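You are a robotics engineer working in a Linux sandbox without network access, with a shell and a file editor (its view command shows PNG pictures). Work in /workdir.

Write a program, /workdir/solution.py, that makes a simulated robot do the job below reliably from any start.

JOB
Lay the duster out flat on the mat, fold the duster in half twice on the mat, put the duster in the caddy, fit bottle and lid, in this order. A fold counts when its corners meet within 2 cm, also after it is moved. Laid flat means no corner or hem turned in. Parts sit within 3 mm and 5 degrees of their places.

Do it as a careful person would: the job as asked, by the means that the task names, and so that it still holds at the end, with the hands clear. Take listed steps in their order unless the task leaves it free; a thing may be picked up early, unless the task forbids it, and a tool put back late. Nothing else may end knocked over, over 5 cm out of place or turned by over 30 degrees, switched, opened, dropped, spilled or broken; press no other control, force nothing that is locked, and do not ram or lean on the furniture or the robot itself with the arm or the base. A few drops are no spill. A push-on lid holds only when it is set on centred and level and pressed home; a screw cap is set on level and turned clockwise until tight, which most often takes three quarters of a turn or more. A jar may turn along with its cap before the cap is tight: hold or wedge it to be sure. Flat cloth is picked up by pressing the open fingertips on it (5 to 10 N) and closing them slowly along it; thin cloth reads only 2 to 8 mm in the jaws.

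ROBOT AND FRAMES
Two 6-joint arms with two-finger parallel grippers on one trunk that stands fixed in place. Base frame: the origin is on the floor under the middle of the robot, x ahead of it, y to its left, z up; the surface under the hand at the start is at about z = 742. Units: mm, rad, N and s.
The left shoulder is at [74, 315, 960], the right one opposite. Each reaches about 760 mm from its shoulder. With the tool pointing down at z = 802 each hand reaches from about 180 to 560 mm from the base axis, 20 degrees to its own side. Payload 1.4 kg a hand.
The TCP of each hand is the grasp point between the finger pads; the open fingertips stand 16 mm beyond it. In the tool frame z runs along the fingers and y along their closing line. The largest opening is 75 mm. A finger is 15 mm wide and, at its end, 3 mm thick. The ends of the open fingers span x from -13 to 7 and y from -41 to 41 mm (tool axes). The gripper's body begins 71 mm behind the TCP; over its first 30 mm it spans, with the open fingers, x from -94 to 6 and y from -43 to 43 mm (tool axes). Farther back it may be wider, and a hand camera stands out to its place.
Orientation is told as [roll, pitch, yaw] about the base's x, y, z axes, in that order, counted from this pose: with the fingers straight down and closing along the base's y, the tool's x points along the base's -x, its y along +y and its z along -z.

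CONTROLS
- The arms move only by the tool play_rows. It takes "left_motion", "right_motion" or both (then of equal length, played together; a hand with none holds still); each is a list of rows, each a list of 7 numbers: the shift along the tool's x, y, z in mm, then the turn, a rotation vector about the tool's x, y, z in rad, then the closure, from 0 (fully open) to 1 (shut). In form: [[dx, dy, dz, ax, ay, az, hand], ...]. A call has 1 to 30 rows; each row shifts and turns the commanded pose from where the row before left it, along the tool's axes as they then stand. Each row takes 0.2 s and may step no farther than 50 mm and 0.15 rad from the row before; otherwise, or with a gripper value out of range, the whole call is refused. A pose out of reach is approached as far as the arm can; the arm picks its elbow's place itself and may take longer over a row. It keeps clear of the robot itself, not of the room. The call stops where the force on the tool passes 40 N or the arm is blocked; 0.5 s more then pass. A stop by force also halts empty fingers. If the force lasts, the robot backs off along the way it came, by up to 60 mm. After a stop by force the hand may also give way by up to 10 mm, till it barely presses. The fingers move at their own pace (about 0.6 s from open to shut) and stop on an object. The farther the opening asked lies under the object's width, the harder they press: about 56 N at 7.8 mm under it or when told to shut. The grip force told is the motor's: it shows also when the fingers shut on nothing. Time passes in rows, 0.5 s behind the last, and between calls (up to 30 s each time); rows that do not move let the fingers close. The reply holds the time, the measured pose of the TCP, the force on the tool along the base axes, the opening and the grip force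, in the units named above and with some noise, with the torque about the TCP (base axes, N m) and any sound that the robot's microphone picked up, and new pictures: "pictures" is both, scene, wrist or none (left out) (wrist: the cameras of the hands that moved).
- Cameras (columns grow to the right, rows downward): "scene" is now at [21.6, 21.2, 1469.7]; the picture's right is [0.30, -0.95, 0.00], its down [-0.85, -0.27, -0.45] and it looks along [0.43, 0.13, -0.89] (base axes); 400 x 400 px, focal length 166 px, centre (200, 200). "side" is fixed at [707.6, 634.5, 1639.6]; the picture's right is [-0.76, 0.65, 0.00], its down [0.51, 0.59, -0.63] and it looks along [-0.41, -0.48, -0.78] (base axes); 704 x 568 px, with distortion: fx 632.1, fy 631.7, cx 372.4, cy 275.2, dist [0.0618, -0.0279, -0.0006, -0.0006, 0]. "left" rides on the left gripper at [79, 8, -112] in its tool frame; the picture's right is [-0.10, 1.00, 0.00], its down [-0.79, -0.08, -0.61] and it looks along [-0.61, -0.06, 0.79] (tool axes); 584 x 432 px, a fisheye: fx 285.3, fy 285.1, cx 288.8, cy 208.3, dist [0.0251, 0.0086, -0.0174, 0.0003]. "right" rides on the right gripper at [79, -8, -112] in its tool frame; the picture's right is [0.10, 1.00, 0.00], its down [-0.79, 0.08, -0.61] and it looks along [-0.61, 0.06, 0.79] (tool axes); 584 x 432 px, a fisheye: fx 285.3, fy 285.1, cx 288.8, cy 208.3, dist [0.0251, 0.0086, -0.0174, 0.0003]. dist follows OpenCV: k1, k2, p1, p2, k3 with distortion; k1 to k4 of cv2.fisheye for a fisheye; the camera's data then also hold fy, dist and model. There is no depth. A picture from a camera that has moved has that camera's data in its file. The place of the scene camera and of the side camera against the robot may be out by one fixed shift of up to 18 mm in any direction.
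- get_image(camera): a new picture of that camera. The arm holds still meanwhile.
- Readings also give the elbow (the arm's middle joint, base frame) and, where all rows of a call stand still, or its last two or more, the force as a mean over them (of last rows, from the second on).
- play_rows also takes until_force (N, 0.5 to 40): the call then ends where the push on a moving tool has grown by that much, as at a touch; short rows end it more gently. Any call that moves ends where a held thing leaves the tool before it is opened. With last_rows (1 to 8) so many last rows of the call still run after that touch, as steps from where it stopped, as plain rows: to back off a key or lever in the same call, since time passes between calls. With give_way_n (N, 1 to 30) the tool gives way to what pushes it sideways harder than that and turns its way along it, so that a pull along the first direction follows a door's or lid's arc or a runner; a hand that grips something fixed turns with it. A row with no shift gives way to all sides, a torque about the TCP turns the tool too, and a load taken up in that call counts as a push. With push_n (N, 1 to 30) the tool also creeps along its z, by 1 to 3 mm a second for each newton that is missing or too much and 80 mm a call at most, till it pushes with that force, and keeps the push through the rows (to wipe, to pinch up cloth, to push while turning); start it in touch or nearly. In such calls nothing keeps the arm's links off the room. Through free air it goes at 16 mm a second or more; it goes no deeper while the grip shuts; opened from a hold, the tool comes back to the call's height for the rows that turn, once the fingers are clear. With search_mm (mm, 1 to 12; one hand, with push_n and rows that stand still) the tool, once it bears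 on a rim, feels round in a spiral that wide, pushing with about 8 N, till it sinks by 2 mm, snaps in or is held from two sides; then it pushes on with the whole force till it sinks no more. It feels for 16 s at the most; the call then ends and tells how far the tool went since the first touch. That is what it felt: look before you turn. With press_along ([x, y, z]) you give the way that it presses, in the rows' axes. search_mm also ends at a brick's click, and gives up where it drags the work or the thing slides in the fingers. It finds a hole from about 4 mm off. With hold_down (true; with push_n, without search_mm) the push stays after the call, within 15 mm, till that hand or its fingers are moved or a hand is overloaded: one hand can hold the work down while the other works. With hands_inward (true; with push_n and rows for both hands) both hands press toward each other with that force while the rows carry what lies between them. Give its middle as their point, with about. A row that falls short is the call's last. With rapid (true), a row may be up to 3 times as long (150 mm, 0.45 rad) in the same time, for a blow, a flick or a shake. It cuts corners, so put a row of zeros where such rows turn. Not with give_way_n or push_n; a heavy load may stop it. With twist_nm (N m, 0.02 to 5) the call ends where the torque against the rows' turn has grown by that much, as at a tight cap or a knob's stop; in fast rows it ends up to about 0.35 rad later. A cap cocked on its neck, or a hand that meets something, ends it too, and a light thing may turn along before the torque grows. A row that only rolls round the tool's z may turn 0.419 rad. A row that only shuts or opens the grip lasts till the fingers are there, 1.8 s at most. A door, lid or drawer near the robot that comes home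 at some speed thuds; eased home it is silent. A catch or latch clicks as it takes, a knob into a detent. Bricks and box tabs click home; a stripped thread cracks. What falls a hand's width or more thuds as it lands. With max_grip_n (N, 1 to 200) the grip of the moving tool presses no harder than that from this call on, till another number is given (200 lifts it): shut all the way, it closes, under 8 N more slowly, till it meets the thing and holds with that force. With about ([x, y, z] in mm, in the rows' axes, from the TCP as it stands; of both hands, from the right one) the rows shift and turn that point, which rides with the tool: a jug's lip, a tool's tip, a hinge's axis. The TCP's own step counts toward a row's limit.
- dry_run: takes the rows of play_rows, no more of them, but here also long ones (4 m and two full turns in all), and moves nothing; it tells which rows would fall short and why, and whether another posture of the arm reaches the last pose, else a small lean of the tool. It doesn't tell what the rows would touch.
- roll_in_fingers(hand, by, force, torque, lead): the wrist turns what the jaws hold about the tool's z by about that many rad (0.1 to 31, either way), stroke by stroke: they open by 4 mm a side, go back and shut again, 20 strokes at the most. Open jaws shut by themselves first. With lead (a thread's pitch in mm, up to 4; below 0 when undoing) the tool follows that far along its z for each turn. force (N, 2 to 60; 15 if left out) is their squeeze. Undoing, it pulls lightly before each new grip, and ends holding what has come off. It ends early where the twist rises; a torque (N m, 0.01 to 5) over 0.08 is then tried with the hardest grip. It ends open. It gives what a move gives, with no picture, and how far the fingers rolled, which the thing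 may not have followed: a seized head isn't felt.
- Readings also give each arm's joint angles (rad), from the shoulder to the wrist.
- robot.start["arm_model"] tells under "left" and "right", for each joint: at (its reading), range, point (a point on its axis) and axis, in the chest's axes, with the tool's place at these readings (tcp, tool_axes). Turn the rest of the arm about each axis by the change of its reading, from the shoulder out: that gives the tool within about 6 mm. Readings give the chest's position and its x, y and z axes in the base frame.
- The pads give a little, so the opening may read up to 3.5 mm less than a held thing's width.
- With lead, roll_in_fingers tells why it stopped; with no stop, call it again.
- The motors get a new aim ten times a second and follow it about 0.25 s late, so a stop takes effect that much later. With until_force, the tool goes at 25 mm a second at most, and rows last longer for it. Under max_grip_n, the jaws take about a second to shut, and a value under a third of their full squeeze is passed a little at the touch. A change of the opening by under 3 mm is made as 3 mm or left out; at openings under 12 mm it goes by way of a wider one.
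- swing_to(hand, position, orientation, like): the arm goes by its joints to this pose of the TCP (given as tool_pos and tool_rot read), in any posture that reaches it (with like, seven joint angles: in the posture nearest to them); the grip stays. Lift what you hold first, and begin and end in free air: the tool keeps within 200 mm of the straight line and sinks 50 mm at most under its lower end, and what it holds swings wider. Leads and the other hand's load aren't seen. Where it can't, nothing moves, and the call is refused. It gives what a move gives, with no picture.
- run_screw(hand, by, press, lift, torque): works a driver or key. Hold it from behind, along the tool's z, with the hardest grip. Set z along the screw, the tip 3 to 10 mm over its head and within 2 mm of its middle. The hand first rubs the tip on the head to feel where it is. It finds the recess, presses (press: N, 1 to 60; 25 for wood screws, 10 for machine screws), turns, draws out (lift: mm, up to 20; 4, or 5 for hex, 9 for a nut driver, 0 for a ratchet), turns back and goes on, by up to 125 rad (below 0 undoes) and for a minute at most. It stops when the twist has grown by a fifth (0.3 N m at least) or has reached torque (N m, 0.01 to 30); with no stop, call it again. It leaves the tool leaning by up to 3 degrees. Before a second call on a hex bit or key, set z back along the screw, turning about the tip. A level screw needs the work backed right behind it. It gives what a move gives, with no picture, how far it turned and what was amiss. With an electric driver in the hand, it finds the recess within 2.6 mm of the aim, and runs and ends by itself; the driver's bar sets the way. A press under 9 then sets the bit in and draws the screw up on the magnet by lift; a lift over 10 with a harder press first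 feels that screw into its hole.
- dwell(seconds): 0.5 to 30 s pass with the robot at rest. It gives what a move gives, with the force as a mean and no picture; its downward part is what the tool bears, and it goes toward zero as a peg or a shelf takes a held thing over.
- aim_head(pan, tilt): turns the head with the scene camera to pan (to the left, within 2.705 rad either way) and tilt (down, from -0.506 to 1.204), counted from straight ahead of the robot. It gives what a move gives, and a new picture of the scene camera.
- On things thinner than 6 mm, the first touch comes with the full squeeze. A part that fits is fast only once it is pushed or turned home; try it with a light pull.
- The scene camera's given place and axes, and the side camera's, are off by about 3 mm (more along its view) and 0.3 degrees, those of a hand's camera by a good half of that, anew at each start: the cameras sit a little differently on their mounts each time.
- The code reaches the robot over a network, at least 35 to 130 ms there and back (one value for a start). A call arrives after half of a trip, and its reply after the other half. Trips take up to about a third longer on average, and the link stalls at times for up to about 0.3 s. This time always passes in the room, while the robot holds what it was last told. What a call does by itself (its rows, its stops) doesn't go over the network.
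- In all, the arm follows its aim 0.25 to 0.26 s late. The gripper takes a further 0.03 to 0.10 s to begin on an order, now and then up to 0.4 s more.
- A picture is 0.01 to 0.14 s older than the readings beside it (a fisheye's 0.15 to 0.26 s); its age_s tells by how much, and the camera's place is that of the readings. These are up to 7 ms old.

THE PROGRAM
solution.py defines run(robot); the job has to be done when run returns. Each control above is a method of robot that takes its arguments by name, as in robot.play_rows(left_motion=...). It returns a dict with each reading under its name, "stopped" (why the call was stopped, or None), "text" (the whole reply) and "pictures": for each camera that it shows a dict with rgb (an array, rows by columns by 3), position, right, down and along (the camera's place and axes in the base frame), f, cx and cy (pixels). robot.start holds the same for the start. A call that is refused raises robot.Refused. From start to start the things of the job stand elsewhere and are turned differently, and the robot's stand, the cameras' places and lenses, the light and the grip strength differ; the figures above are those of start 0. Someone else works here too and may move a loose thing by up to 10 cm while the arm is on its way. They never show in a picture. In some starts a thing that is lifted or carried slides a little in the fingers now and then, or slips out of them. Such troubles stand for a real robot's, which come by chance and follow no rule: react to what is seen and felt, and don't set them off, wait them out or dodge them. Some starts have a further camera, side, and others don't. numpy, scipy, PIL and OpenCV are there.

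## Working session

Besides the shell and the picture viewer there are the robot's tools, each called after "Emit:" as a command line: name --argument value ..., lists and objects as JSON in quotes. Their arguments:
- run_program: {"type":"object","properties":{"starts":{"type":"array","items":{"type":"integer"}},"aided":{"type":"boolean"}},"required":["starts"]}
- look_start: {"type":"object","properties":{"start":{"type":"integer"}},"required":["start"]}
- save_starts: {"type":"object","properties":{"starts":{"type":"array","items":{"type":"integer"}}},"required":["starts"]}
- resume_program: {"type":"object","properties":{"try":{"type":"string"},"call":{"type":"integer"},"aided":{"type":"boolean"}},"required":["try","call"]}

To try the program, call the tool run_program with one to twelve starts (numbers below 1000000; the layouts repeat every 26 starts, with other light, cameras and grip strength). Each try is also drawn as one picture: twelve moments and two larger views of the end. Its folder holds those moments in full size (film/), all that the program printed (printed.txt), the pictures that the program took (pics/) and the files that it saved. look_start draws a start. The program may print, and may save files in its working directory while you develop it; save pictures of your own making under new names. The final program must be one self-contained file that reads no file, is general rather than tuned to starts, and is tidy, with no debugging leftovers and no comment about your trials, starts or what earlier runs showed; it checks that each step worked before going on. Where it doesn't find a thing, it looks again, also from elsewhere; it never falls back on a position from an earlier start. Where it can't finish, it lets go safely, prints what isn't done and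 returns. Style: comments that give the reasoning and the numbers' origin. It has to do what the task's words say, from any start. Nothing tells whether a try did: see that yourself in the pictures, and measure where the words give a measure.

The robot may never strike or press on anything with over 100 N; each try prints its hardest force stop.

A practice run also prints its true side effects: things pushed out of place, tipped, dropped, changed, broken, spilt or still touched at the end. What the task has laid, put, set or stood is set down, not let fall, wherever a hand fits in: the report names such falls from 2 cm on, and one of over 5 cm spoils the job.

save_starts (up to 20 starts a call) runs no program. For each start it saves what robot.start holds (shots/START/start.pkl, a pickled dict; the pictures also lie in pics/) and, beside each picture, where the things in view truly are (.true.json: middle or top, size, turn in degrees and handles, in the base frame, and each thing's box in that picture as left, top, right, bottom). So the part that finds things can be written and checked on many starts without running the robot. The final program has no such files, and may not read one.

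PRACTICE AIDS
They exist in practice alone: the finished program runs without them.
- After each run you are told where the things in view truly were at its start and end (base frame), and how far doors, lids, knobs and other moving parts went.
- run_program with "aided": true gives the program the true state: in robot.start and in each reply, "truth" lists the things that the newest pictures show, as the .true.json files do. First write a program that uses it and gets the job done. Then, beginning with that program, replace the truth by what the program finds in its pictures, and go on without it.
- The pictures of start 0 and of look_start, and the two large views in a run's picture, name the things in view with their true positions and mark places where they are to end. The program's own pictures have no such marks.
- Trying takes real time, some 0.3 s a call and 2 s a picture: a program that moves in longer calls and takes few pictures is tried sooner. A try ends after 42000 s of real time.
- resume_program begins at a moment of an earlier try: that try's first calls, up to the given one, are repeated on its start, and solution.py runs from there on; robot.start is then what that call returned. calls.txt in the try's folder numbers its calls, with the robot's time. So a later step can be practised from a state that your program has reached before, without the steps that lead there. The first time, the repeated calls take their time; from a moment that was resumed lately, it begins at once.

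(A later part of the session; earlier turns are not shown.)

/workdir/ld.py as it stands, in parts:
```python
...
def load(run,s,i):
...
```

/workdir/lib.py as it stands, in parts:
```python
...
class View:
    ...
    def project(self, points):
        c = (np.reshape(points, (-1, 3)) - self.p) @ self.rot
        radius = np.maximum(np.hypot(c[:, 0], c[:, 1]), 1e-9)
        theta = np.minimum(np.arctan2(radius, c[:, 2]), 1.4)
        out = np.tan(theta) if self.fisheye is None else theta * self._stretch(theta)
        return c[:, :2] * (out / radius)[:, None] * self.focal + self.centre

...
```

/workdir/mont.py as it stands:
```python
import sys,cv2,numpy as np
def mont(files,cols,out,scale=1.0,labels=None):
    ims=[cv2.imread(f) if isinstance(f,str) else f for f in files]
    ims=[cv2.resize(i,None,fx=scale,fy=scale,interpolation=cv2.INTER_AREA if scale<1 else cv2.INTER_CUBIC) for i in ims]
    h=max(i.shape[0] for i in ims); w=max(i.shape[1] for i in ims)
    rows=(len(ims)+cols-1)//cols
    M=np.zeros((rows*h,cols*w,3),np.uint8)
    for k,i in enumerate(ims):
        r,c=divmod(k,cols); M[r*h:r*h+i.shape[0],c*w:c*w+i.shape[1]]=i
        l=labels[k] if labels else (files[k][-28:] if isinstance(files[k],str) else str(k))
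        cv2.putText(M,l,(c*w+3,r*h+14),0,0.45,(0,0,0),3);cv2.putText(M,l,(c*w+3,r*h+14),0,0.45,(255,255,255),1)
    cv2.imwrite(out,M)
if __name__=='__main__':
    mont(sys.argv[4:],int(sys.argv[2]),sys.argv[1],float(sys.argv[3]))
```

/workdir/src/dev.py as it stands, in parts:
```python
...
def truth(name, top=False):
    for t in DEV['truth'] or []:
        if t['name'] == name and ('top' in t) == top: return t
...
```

```bash
cd /workdir; python3 - <<'E'
import cv2,numpy as np
ims=[]
for i,box in ((16,(200,60,470,330)),(17,(260,30,480,250)),(18,(130,0,390,260))):
    im=cv2.imread(f'runs/025_start45/views/{i:03d}.png')[box[1]:box[3],box[0]:box[2]]
    ims.append(cv2.resize(im,(500,500),interpolation=cv2.INTER_CUBIC))
cv2.imwrite('v/a.png',np.hstack(ims))
E
grep PINCH runs/025_start45/dev.txt; ls runs/025_start45 runs/025_start45/film | head -40; cat ld.py | head -40
```

```text
[6 264s] PINCH right Spot [535.6 -36.3 744. ] q 0.00 angle 0.00 own 1 120.48 bite 40 draw 0.00 cost 0.00 yaw 94 pitch 0.60 shift [0. 0. 0.] err [-2.1 -1.2  2.9] F [-3.  -2.   8.4]
runs/025_start45:
calls.txt
dev.txt
film
film.png
pics
printed.txt
solution.py
views

runs/025_start45/film:
00_255s.png
01_255s.png
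02_271s.png
03_271s.png
04_271s.png
05_271s.png
06_286s.png
07_286s.png
08_286s.png
09_286s.png
10_298s.png
11_298s.png
import pickle,glob,cv2,numpy as np
from lib import *
from mont import mont
def load(run,s,i):
    d=glob.glob(f'runs/{run}_start{s}')[0]
    if i<0: i+=len(glob.glob(d+'/views/*.png'))
    im=cv2.imread(f'{d}/views/{i:03d}.png')
    if im is None: return None
    dd,label,tr,calls,mat=pickle.load(open(f'{d}/views/{i:03d}.pkl','rb'))
    v=object.__new__(View); v.__dict__.update(dd); v.rgb=im[:,:,::-1].copy()
    v.smooth=cv2.GaussianBlur(v.rgb.astype(np.float32),(0,0),0.7); v.share=v.smooth/(v.smooth.sum(2,keepdims=True)+20)
    if hasattr(v,'covered'): v.covered=np.unpackbits(v.covered).reshape(v.rgb.shape[:2])>0
    v.label=label; v.mat=Square(mat['centre'],mat['yaw'],mat['half']) if mat else None; v.truth={}
    for t in tr or []: v.truth[t['name']+('T' if 'top' in t else '')]=t
    if 'matT' in v.truth and mat:
        v.off=at(v.mat.centre-np.array(v.truth['matT']['top'][:2]),0); v.C=np.array(v.truth['duster']['own_corners'])+v.off
    return v
def ortho(v,c,half=200,res=1.0,z=744):
    g=np.arange(half,-half,-res); X,Y=np.meshgrid(c[0]+g,c[1]+g,indexing='ij')
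    uv=v.project(np.c_[X.ravel(),Y.ravel(),np.full(X.size,z)]).reshape(*X.shape,2).astype(np.float32)
    return cv2.remap(v.rgb[:,:,::-1].copy(),uv[...,0],uv[...,1],cv2.INTER_CUBIC), lambda p:(int(round((c[1]+half-p[1])/res)),int(round((c[0]+half-p[0])/res)))
def shown(v,half=200,res=1.0,c=None):
    im,px=ortho(v,np.array(v.truth['duster']['centre'])[:2]+v.off[:2] if c is None else c,half,res)
    im=cv2.convertScaleAbs(im,alpha=min(2.5,200/np.percentile(im[...,2],97)))
    if hasattr(v,'C'):
      for k,p in enumerate(v.C):
        q=v.on_plane(v.project(p),744)[0]; cv2.circle(im,px(q),int(7/res),(0,0,255) if p[2]<752 else (255,0,255),1)
    return im,px
def cover(v):
    if not hasattr(v,'covered'):
        uv=np.stack(np.meshgrid(np.arange(584),np.arange(432)),-1); v.covered=behind_gripper(uv,v.width)
    return v
```

View /workdir/v/a.png

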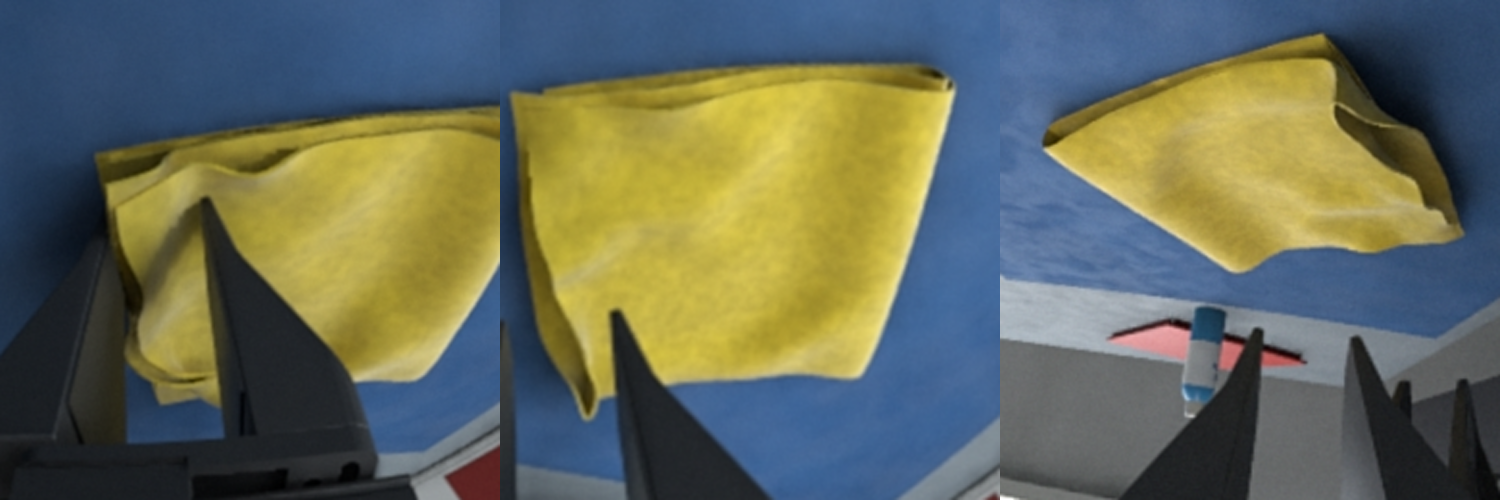

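```bash
cd /workdir; grep -l 'in caddy' runs/01[45]*/dev.txt; for f in $(grep -l 'in caddy' runs/01[45]*/dev.txt); do echo $f; grep -B14 -A1 'in caddy' $f | grep 'view\|FOLD\|lifted\|in caddy\|TRIAL' | sed 's/\[ *[-0-9. ]*\] \[\[/[[/' | cut -c1-170 | head -14; done; cat hv.py | head -30
```

```text
runs/014_start40/dev.txt
runs/014_start46/dev.txt
runs/014_start47/dev.txt
runs/015_start50/dev.txt
runs/014_start40/dev.txt
[287 576s] FOLD size [159.3 140.4] at [384.8  -8.8] yaw -2.80 stray -17.81 6.77 spread 0.25 gaps [25.6 50.4 24.9 38.2 30.5 45. ] top 776.00 open 0.26
[290 585s] view 67 look_at right 203 [[483, -23, 744], [470, -1, 743], [472, -51, 749], [450, -40, 753]] 0.26
[292 589s] view 68 pinch right 329 [[483, -23, 744], [470, -1, 743], [472, -51, 749], [450, -40, 753]] 0.26
[297 597s] lifted [2.0]
[298 597s] view 69 tent right 0 [[482, -23, 746], [467, -3, 743], [467, -56, 746], [438, -48, 748]] 0.25
[299 597s] view 70 tent_side   [[482, -23, 746], [467, -3, 743], [467, -56, 746], [438, -48, 748]] 0.25
[301 602s] view 71 carried_side   [[452, -77, 747], [425, -88, 743], [469, -118, 745], [447, -139, 745]] 0.22
[303 604s] view 72 carried_side   [[436, -148, 745], [409, -168, 743], [453, -211, 744], [443, -207, 766]] 0.22
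[305 607s] view 73 inside right 0 [[444, -254, 790], [434, -251, 788], [438, -258, 754], [454, -293, 750]] 0.24
[306 607s] view 74 inside_side   [[444, -254, 790], [434, -251, 788], [438, -258, 754], [454, -293, 750]] 0.24
[310 614s] view 75 look_at right 266 [[444, -254, 790], [434, -251, 788], [438, -257, 754], [454, -293, 750]] 0.24
[310 614s] in caddy -4.63
[310 614s] FOLD size [164.1 139.7] at [ 382.7 -323. ] yaw -1.43 stray -21.20 10.82 spread 0.26 gaps [10.6 34.8 39.6 56.8 36.6 60.1] top 790.00 open 0.24
runs/014_start46/dev.txt
[265 542s] FOLD size [152.9 148.7] at [394.5  24.5] yaw 3.81 stray -9.88 9.45 spread 0.26 gaps [13.2 12.7 31.6 27.8 19.1 36.6] top 766.00 open 0.28
[268 550s] view 64 look_at right 186 [[406, 108, 745], [395, 115, 747], [400, 126, 743], [431, 120, 743]] 0.28
[270 555s] view 65 pinch right 285 [[406, 108, 745], [395, 115, 747], [400, 126, 743], [431, 120, 743]] 0.28
[276 564s] lifted [1.9]
[277 564s] view 66 tent right 0 [[406, 107, 744], [388, 115, 745], [401, 125, 743], [431, 120, 743]] 0.26
[278 564s] view 67 tent_side   [[406, 107, 744], [388, 115, 745], [401, 125, 743], [431, 120, 743]] 0.26
[280 568s] view 68 carried_side   [[345, -6, 743], [340, -38, 747], [334, -12, 743], [349, 20, 743]] 0.19
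[282 570s] view 69 carried_side   [[338, -95, 743], [305, -137, 772], [328, -109, 746], [341, -73, 743]] 0.19
[284 574s] view 70 inside right 0 [[316, -172, 747], [296, -211, 745], [304, -185, 746], [320, -156, 758]] 0.25
[285 574s] view 71 inside_side   [[316, -172, 747], [296, -211, 745], [304, -186, 746], [320, -156, 758]] 0.25
[289 580s] view 72 look_at right 188 [[315, -172, 747], [296, -210, 745], [304, -185, 746], [320, -156, 757]] 0.27
[289 580s] in caddy -16.27
[289 580s] FOLD size [154.4 150.7] at [ 380.3 -230.5] yaw -1.61 stray -18.39 10.36 spread 0.27 gaps [42.5 26.3 34.9 19.5 17.1 60.3] top 784.00 open 0.27
runs/014_start47/dev.txt
[226 456s] FOLD size [145.7 144.4] at [458.6  73.7] yaw 3.84 stray -10.03 7.25 spread 0.24 gaps [50.  30.2 14.6 40.9 29.2 18.1] top 773.00 open 0.25
[229 464s] view 58 look_at right 188 [[494, 158, 743], [444, 156, 743], [469, 173, 743], [455, 170, 746]] 0.25
[231 467s] view 59 pinch right 246 [[494, 158, 743], [444, 156, 743], [469, 173, 743], [455, 170, 746]] 0.25
[237 475s] lifted [1.8]
[238 475s] view 60 tent right 0 [[485, 166, 751], [451, 163, 743], [477, 179, 743], [464, 178, 746]] 0.24
[239 475s] view 61 tent_side   [[485, 166, 751], [451, 163, 743], [477, 179, 743], [464, 178, 746]] 0.24
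[241 479s] view 62 carried_side   [[360, 58, 746], [333, 32, 743], [343, 63, 743], [334, 54, 746]] 0.20
[243 481s] view 63 carried_side   [[344, -36, 752], [319, -67, 747], [327, -25, 743], [319, -34, 747]] 0.21
[245 484s] view 64 inside right 0 [[349, -117, 768], [327, -136, 745], [325, -108, 766], [319, -108, 772]] 0.24
[246 484s] view 65 inside_side   [[349, -117, 768], [327, -136, 745], [325, -108, 766], [319, -108, 772]] 0.24
[250 493s] view 66 look_at right 176 [[349, -117, 768], [327, -136, 745], [325, -108, 766], [319, -108, 772]] 0.25
[250 493s] in caddy -10.85
[250 493s] FOLD size [161.4 145. ] at [ 378.9 -182.4] yaw -1.59 stray -17.12 4.10 spread 0.27 gaps [37.1 35.1  8.5 31.6 25.7 39.7] top 774.00 open 0.25
runs/015_start50/dev.txt
[368 700s] view 89 after right 0 [[376, -116, 744], [371, -96, 768], [376, -92, 762], [369, -88, 746]] 0.26
[368 700s] TRIAL 4 {"kind": "E", "depth": 36, "inset": 20, "step": 4.8, "keep": 1, "drawn": 1, "force": 7.0, "press": 1, "twist": 1.18} pitch -0.0 ids [0, 1, 2, 3] BAD w 
[375 714s] lifted [3.8]
[376 714s] view 90 held right 0 [[377, -112, 798], [384, -92, 823], [385, -93, 802], [393, -77, 793]] 0.20
[376 714s] TRIAL 4 {"kind": "S", "depth": 28, "inset": 20, "step": 4.8, "keep": 1, "drawn": 0, "force": 7.0, "press": 0, "twist": 1.18} pitch -0.0 ids [0, 1, 2, 3] OK w 3
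[378 718s] view 91 carried_side   [[378, -196, 840], [368, -177, 866], [367, -180, 844], [357, -165, 835]] 0.15
[380 721s] view 92 carried_side   [[447, -299, 841], [441, -277, 868], [441, -279, 847], [436, -262, 837]] 0.15
[382 724s] view 93 inside right 0 [[497, -371, 769], [495, -349, 794], [495, -351, 773], [493, -333, 764]] 0.16
[383 724s] view 94 inside_side   [[497, -371, 769], [495, -349, 794], [495, -351, 773], [493, -333, 764]] 0.16
[387 732s] view 95 look_at right 249 [[507, -373, 750], [501, -361, 781], [501, -352, 776], [494, -338, 757]] 0.19
[387 732s] in caddy -6.99
[387 732s] FOLD size [127.  136.4] at [ 474.6 -265.7] yaw 4.19 stray -19.15 13.25 spread 0.19 gaps [33.8 10.3 24.6 38.  34.  34. ] top 794.00 open 0.19
import sys
from ld import *
# hv.py run half s:i ... : crops around the duster in raw views
run=sys.argv[1]; half=int(sys.argv[2]); ims=[];labs=[]
for a in sys.argv[3:]:
    s,i=a.split(':'); v=load(run,s,int(i))
    if v is None: continue
    C=np.array(v.truth['duster']['own_corners']); uv=v.project(C); c=uv.mean(0).astype(int)
    im=cv2.copyMakeBorder(v.rgb[:,:,::-1],200,200,200,200,cv2.BORDER_CONSTANT); im=im[c[1]+200-half:c[1]+200+half,c[0]+200-half:c[0]+200+half]
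    k=450/(2*half); im=cv2.resize(im,(450,450),interpolation=cv2.INTER_CUBIC)
    for j,p in enumerate(uv): cv2.putText(im,str(j),tuple(int(x) for x in (p-c+half)*k),0,.5,(0,0,255),1)
    ims.append(im); labs.append(a+' '+v.label)
mont(ims,4,'v/a.png',1.0,labs)
```

```bash
cd /workdir; python3 - <<'E'
from ld import *
ims=[];labs=[]
for run,s,ids in (('014',46,(67,68,69,71,72)),('014',47,(61,62,63,65,66)),('015',50,(90,91,92,94,95))):
    for i in ids:
        v=load(run,s,i); c=v.project(np.array(v.truth['duster']['centre'])+v.off)[0]; H=85 if 'side' in v.label else 130
        ims.append(cv2.resize(cv2.getRectSubPix(v.rgb[:,:,::-1].copy(),(2*H,2*H),tuple(map(float,c))),(280,280),interpolation=cv2.INTER_CUBIC)); labs.append(f'{s} {i} {v.label}')
mont(ims,5,'v/a.png',1.0,labs)
E
```

```text
(no output)
```

View /workdir/v/a.png

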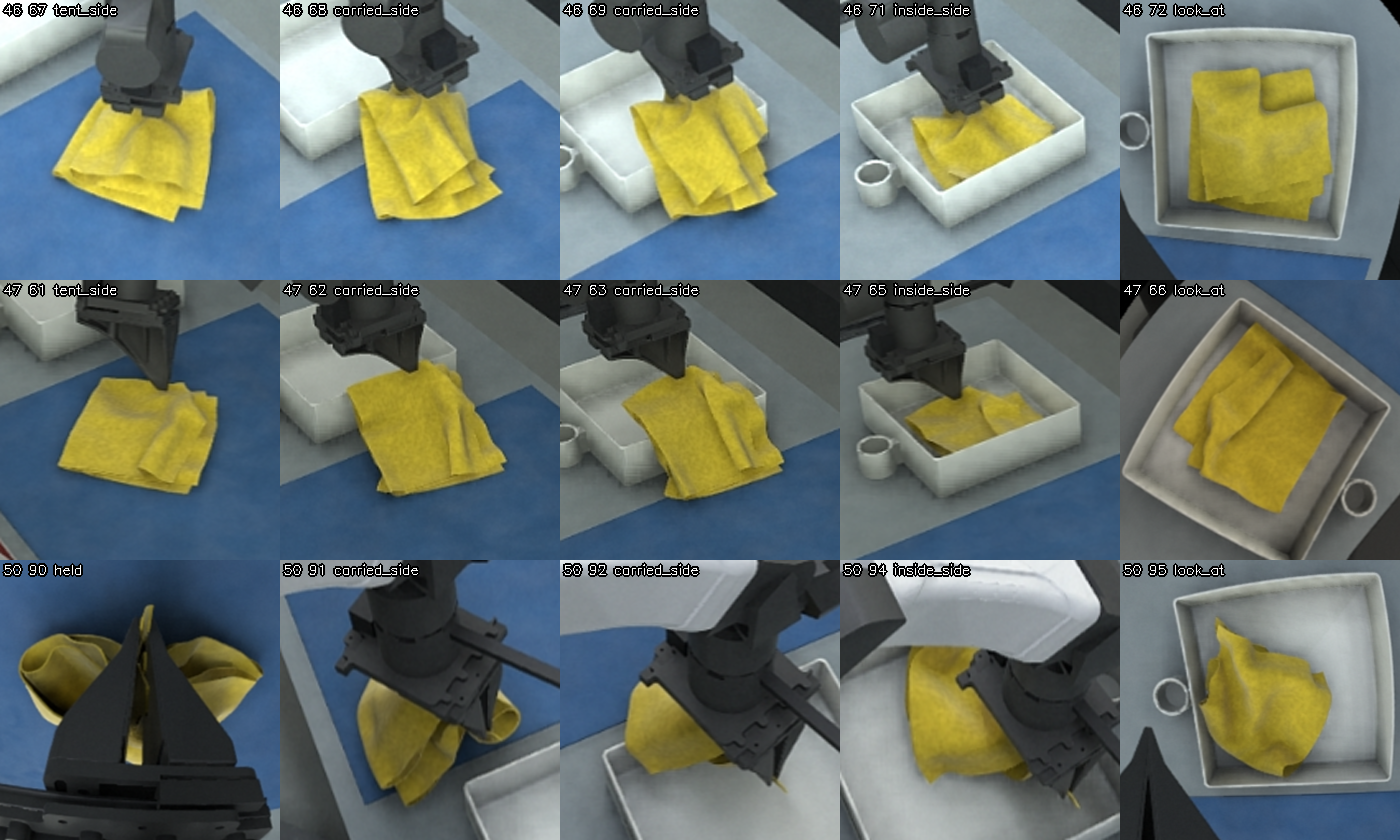

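```bash
cd /workdir
cat src/p02_camera.py | sed -n 1,187p | grep -n 'def \|class ' ; sed -n '/^class Square/,/^def /p' src/p02_camera.py src/p05_parts_sight.py | head -50; cat ed.py; grep -n 'def work_square' -A14 src/p08_opening.py; grep -n 'def take_stock' -A45 src/p10_parts_work.py src/p05_parts_sight.py | cut -d- -f3- | head -80
```

```text
7:class View:
10:    def __init__(self, picture):
22:    def _stretch(self, theta):
25:    def rays(self, uv):
35:    def project(self, points):
42:    def on_plane(self, uv, z):
46:    def inside(self, uv, border=3):
53:    def blue(self):
57:    def yellowness(self):
62:    def yellow(self):
65:    def cyan(self):
72:    def ridges(self):
77:    def red(self):
81:    def grey(self):
85:def hand_camera(hand):
92:def behind_gripper(uv, width):
100:def sample(image, uv):
104:def blobs(mask, least):
111:def outline(mask, step=2):
120:def sharpen_edge(image, uv, normal):
128:class Square:
131:    def __init__(self, centre, yaw, half):
135:    def local(self, points):
138:    def place(self, local):
141:    def outside(self, points):
145:    def distance(self, points):
148:    def nearest(self, point, margin):
153:    def room(self, points, way):
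158:    def side_of(self, points):
163:    def corners(self):
167:def mat_border(view):
180:def border_misfit(square, z, rays, p, rot):
class Square:
    """A level square, such as the mat or the caddy's rim; with two halves, a rectangle."""

    def __init__(self, centre, yaw, half):
        self.centre, self.yaw, self.half = np.array(centre[:2], float), float(yaw), np.array(half, float)
        self.axes = np.array([along(yaw), along(yaw + np.pi / 2)])

    def local(self, points):
        return (np.asarray(points)[..., :2] - self.centre) @ self.axes.T

    def place(self, local):
        return self.centre + np.asarray(local, float) @ self.axes

    def outside(self, points):
        """How far points lie outside the nearest side (below 0 inside)."""
        return (np.abs(self.local(points)) - self.half).max(-1)

    def distance(self, points):
        return np.linalg.norm(np.maximum(np.abs(self.local(points)) - self.half, 0), axis=-1)

    def nearest(self, point, margin):
        """The place nearest to the point that lies this far inside."""
        play = np.maximum(self.half - margin, 0)
        return self.place(np.clip(self.local(point), -play, play))

    def room(self, points, way):
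        """How far the foremost of these points is from the side that lies in this direction."""
        axis = np.argmax(np.abs(self.axes @ way))
        return float(self.half[axis] - (self.local(points)[:, axis] * np.sign(self.axes[axis] @ way)).max())

    def side_of(self, points):
        """0 to 3 for the side that each point lies at."""
        q = self.local(points)
        return np.where(np.abs(q[:, 0]) > np.abs(q[:, 1]), 2 * (q[:, 0] < 0), 1 + 2 * (q[:, 1] < 0))

    def corners(self):
        return self.place(self.half * np.array([[-1, -1], [1, -1], [1, 1], [-1, 1]]))


def mat_border(view):
def sub(path, old, new, n=1):
    s=open(path).read(); assert s.count(old)>=1,(path,old); assert n==0 or s.count(old)==n,(path,old,s.count(old)); open(path,'w').write(s.replace(old,new))
def between(path,a,b,new):
    s=open(path).read(); i=s.index(a); j=s.index(b,i) if b else len(s); open(path,'w').write(s[:i]+new+s[j:])
import glob
P={int(f[5:7]):f for f in glob.glob('src/p[0-9]*.py')}
7:def work_square(rig):
8-    """Where the duster is laid out: well on the mat, and as near both arms as that allows."""
9-    return Square(rig.floor.nearest((410, 0), DUSTER / 2 + 22), rig.floor.yaw, DUSTER / 2)
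10-
11-
12-def shake(rig, hands):
13-    """Flaps the hanging duster to and fro; folds that only friction keeps fall open."""
14-    beats = [(-35, 70), (35, 0), (-35, 70), (35, 0), (-35, 70), (0, 0)]
15-    rig.follow([poses_of(rig.shifted(hands, at(ahead * rig.floor.axes[0], up))) for ahead, up in np.repeat(beats, 2, axis=0)],
16-               still=4, rapid=True)
17-
18-
19-def draw_out(rig, hand):
20-    """Lifts the duster by one hand and trails it across the mat, ending low and still holding it."""
21-    floor, stance = rig.floor, rig.arms[hand].stance
src/p10_parts_work.py:187:def take_stock(rig):
    """Finds the things round the mat, so that hands and duster keep off them."""
    locate(rig, Lid)
    bottle = rig.mat.local(locate(rig, Bottle)[0])
    locate_caddy(rig)
    del rig.room["things"]
    mat = rig.mat
    rig.room.update(leaflet_boxes(mat, max(MAT_HALF, bottle[0] + 16)))
    # The lid may lie partly on the mat, and the duster could sweep the bottle over.
    left = np.clip(min(mat.local(rig.room["lid"][0].corners())[:, 1].min() - 8, bottle[1] - 45), DUSTER / 2, MAT_HALF)
    rig.floor = Square(mat.place((0, (left - MAT_HALF) / 2)), mat.yaw, (MAT_HALF, (left + MAT_HALF) / 2))


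class Transfer:
    """One hand's way of taking a part from one pose to another; `grasp` is None if there is none."""

    def __init__(self, rig, hand, part, source, target):
        self.rig, self.hand, self.part, self.source = rig, hand, part, source
        self.own = {name: rig.room.pop(name) for name in part.boxes(*source) if name in rig.room}
        self.height = self.clear_height(source[0], target[0])
        self.grasp, self.target = self.plan(target)
        rig.room.update(self.own)
        self.hold = None

    def clear_height(self, a, b):
        """It is carried low, but over whatever stands in its way."""
        way = np.linspace(a, b, 40)
        tops = [top for name, (box, top) in self.rig.room.items()
                if "leaflet" not in name and box.distance(way).min() < self.part.radius + 15]
        return max([MAT_Z] + tops) + 18 + 0.06 * self.part.radius

    def grasps(self):
        """Poses of the tool at the part, those with the least forward swing first."""
        p, rot = self.source
        axis = rot[:, 2]
        point = p + self.part.grip_height * axis
        if axis[2] < 0.5:   # a bottle on its side; the fingertips stay clear of the table
            return [(point + 4 * UP, facing(heading(axis) + back, pitch))
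                    for pitch in sorted(np.arange(-0.8, 0.81, 0.1), key=abs) for back in (0, np.pi)]
        lean, home = turn(np.cross(UP, axis)), bearing(self.hand, p)
        return [(point, lean @ facing(home + yaw, pitch))
                for pitch in np.arange(0, 1.3, 0.05) for yaw in sorted(np.arange(-0.9, 0.91, 0.15), key=abs)]

    def workable(self, pose, rise):
        return all(reaches(self.hand, *other, spare=22) for other in (pose, (pose[0] + rise * UP, pose[1]), backed(pose, 80))) \
            and self.rig.room_gap(self.hand, inverse(self.hand, *pose)[0]) > 0
```

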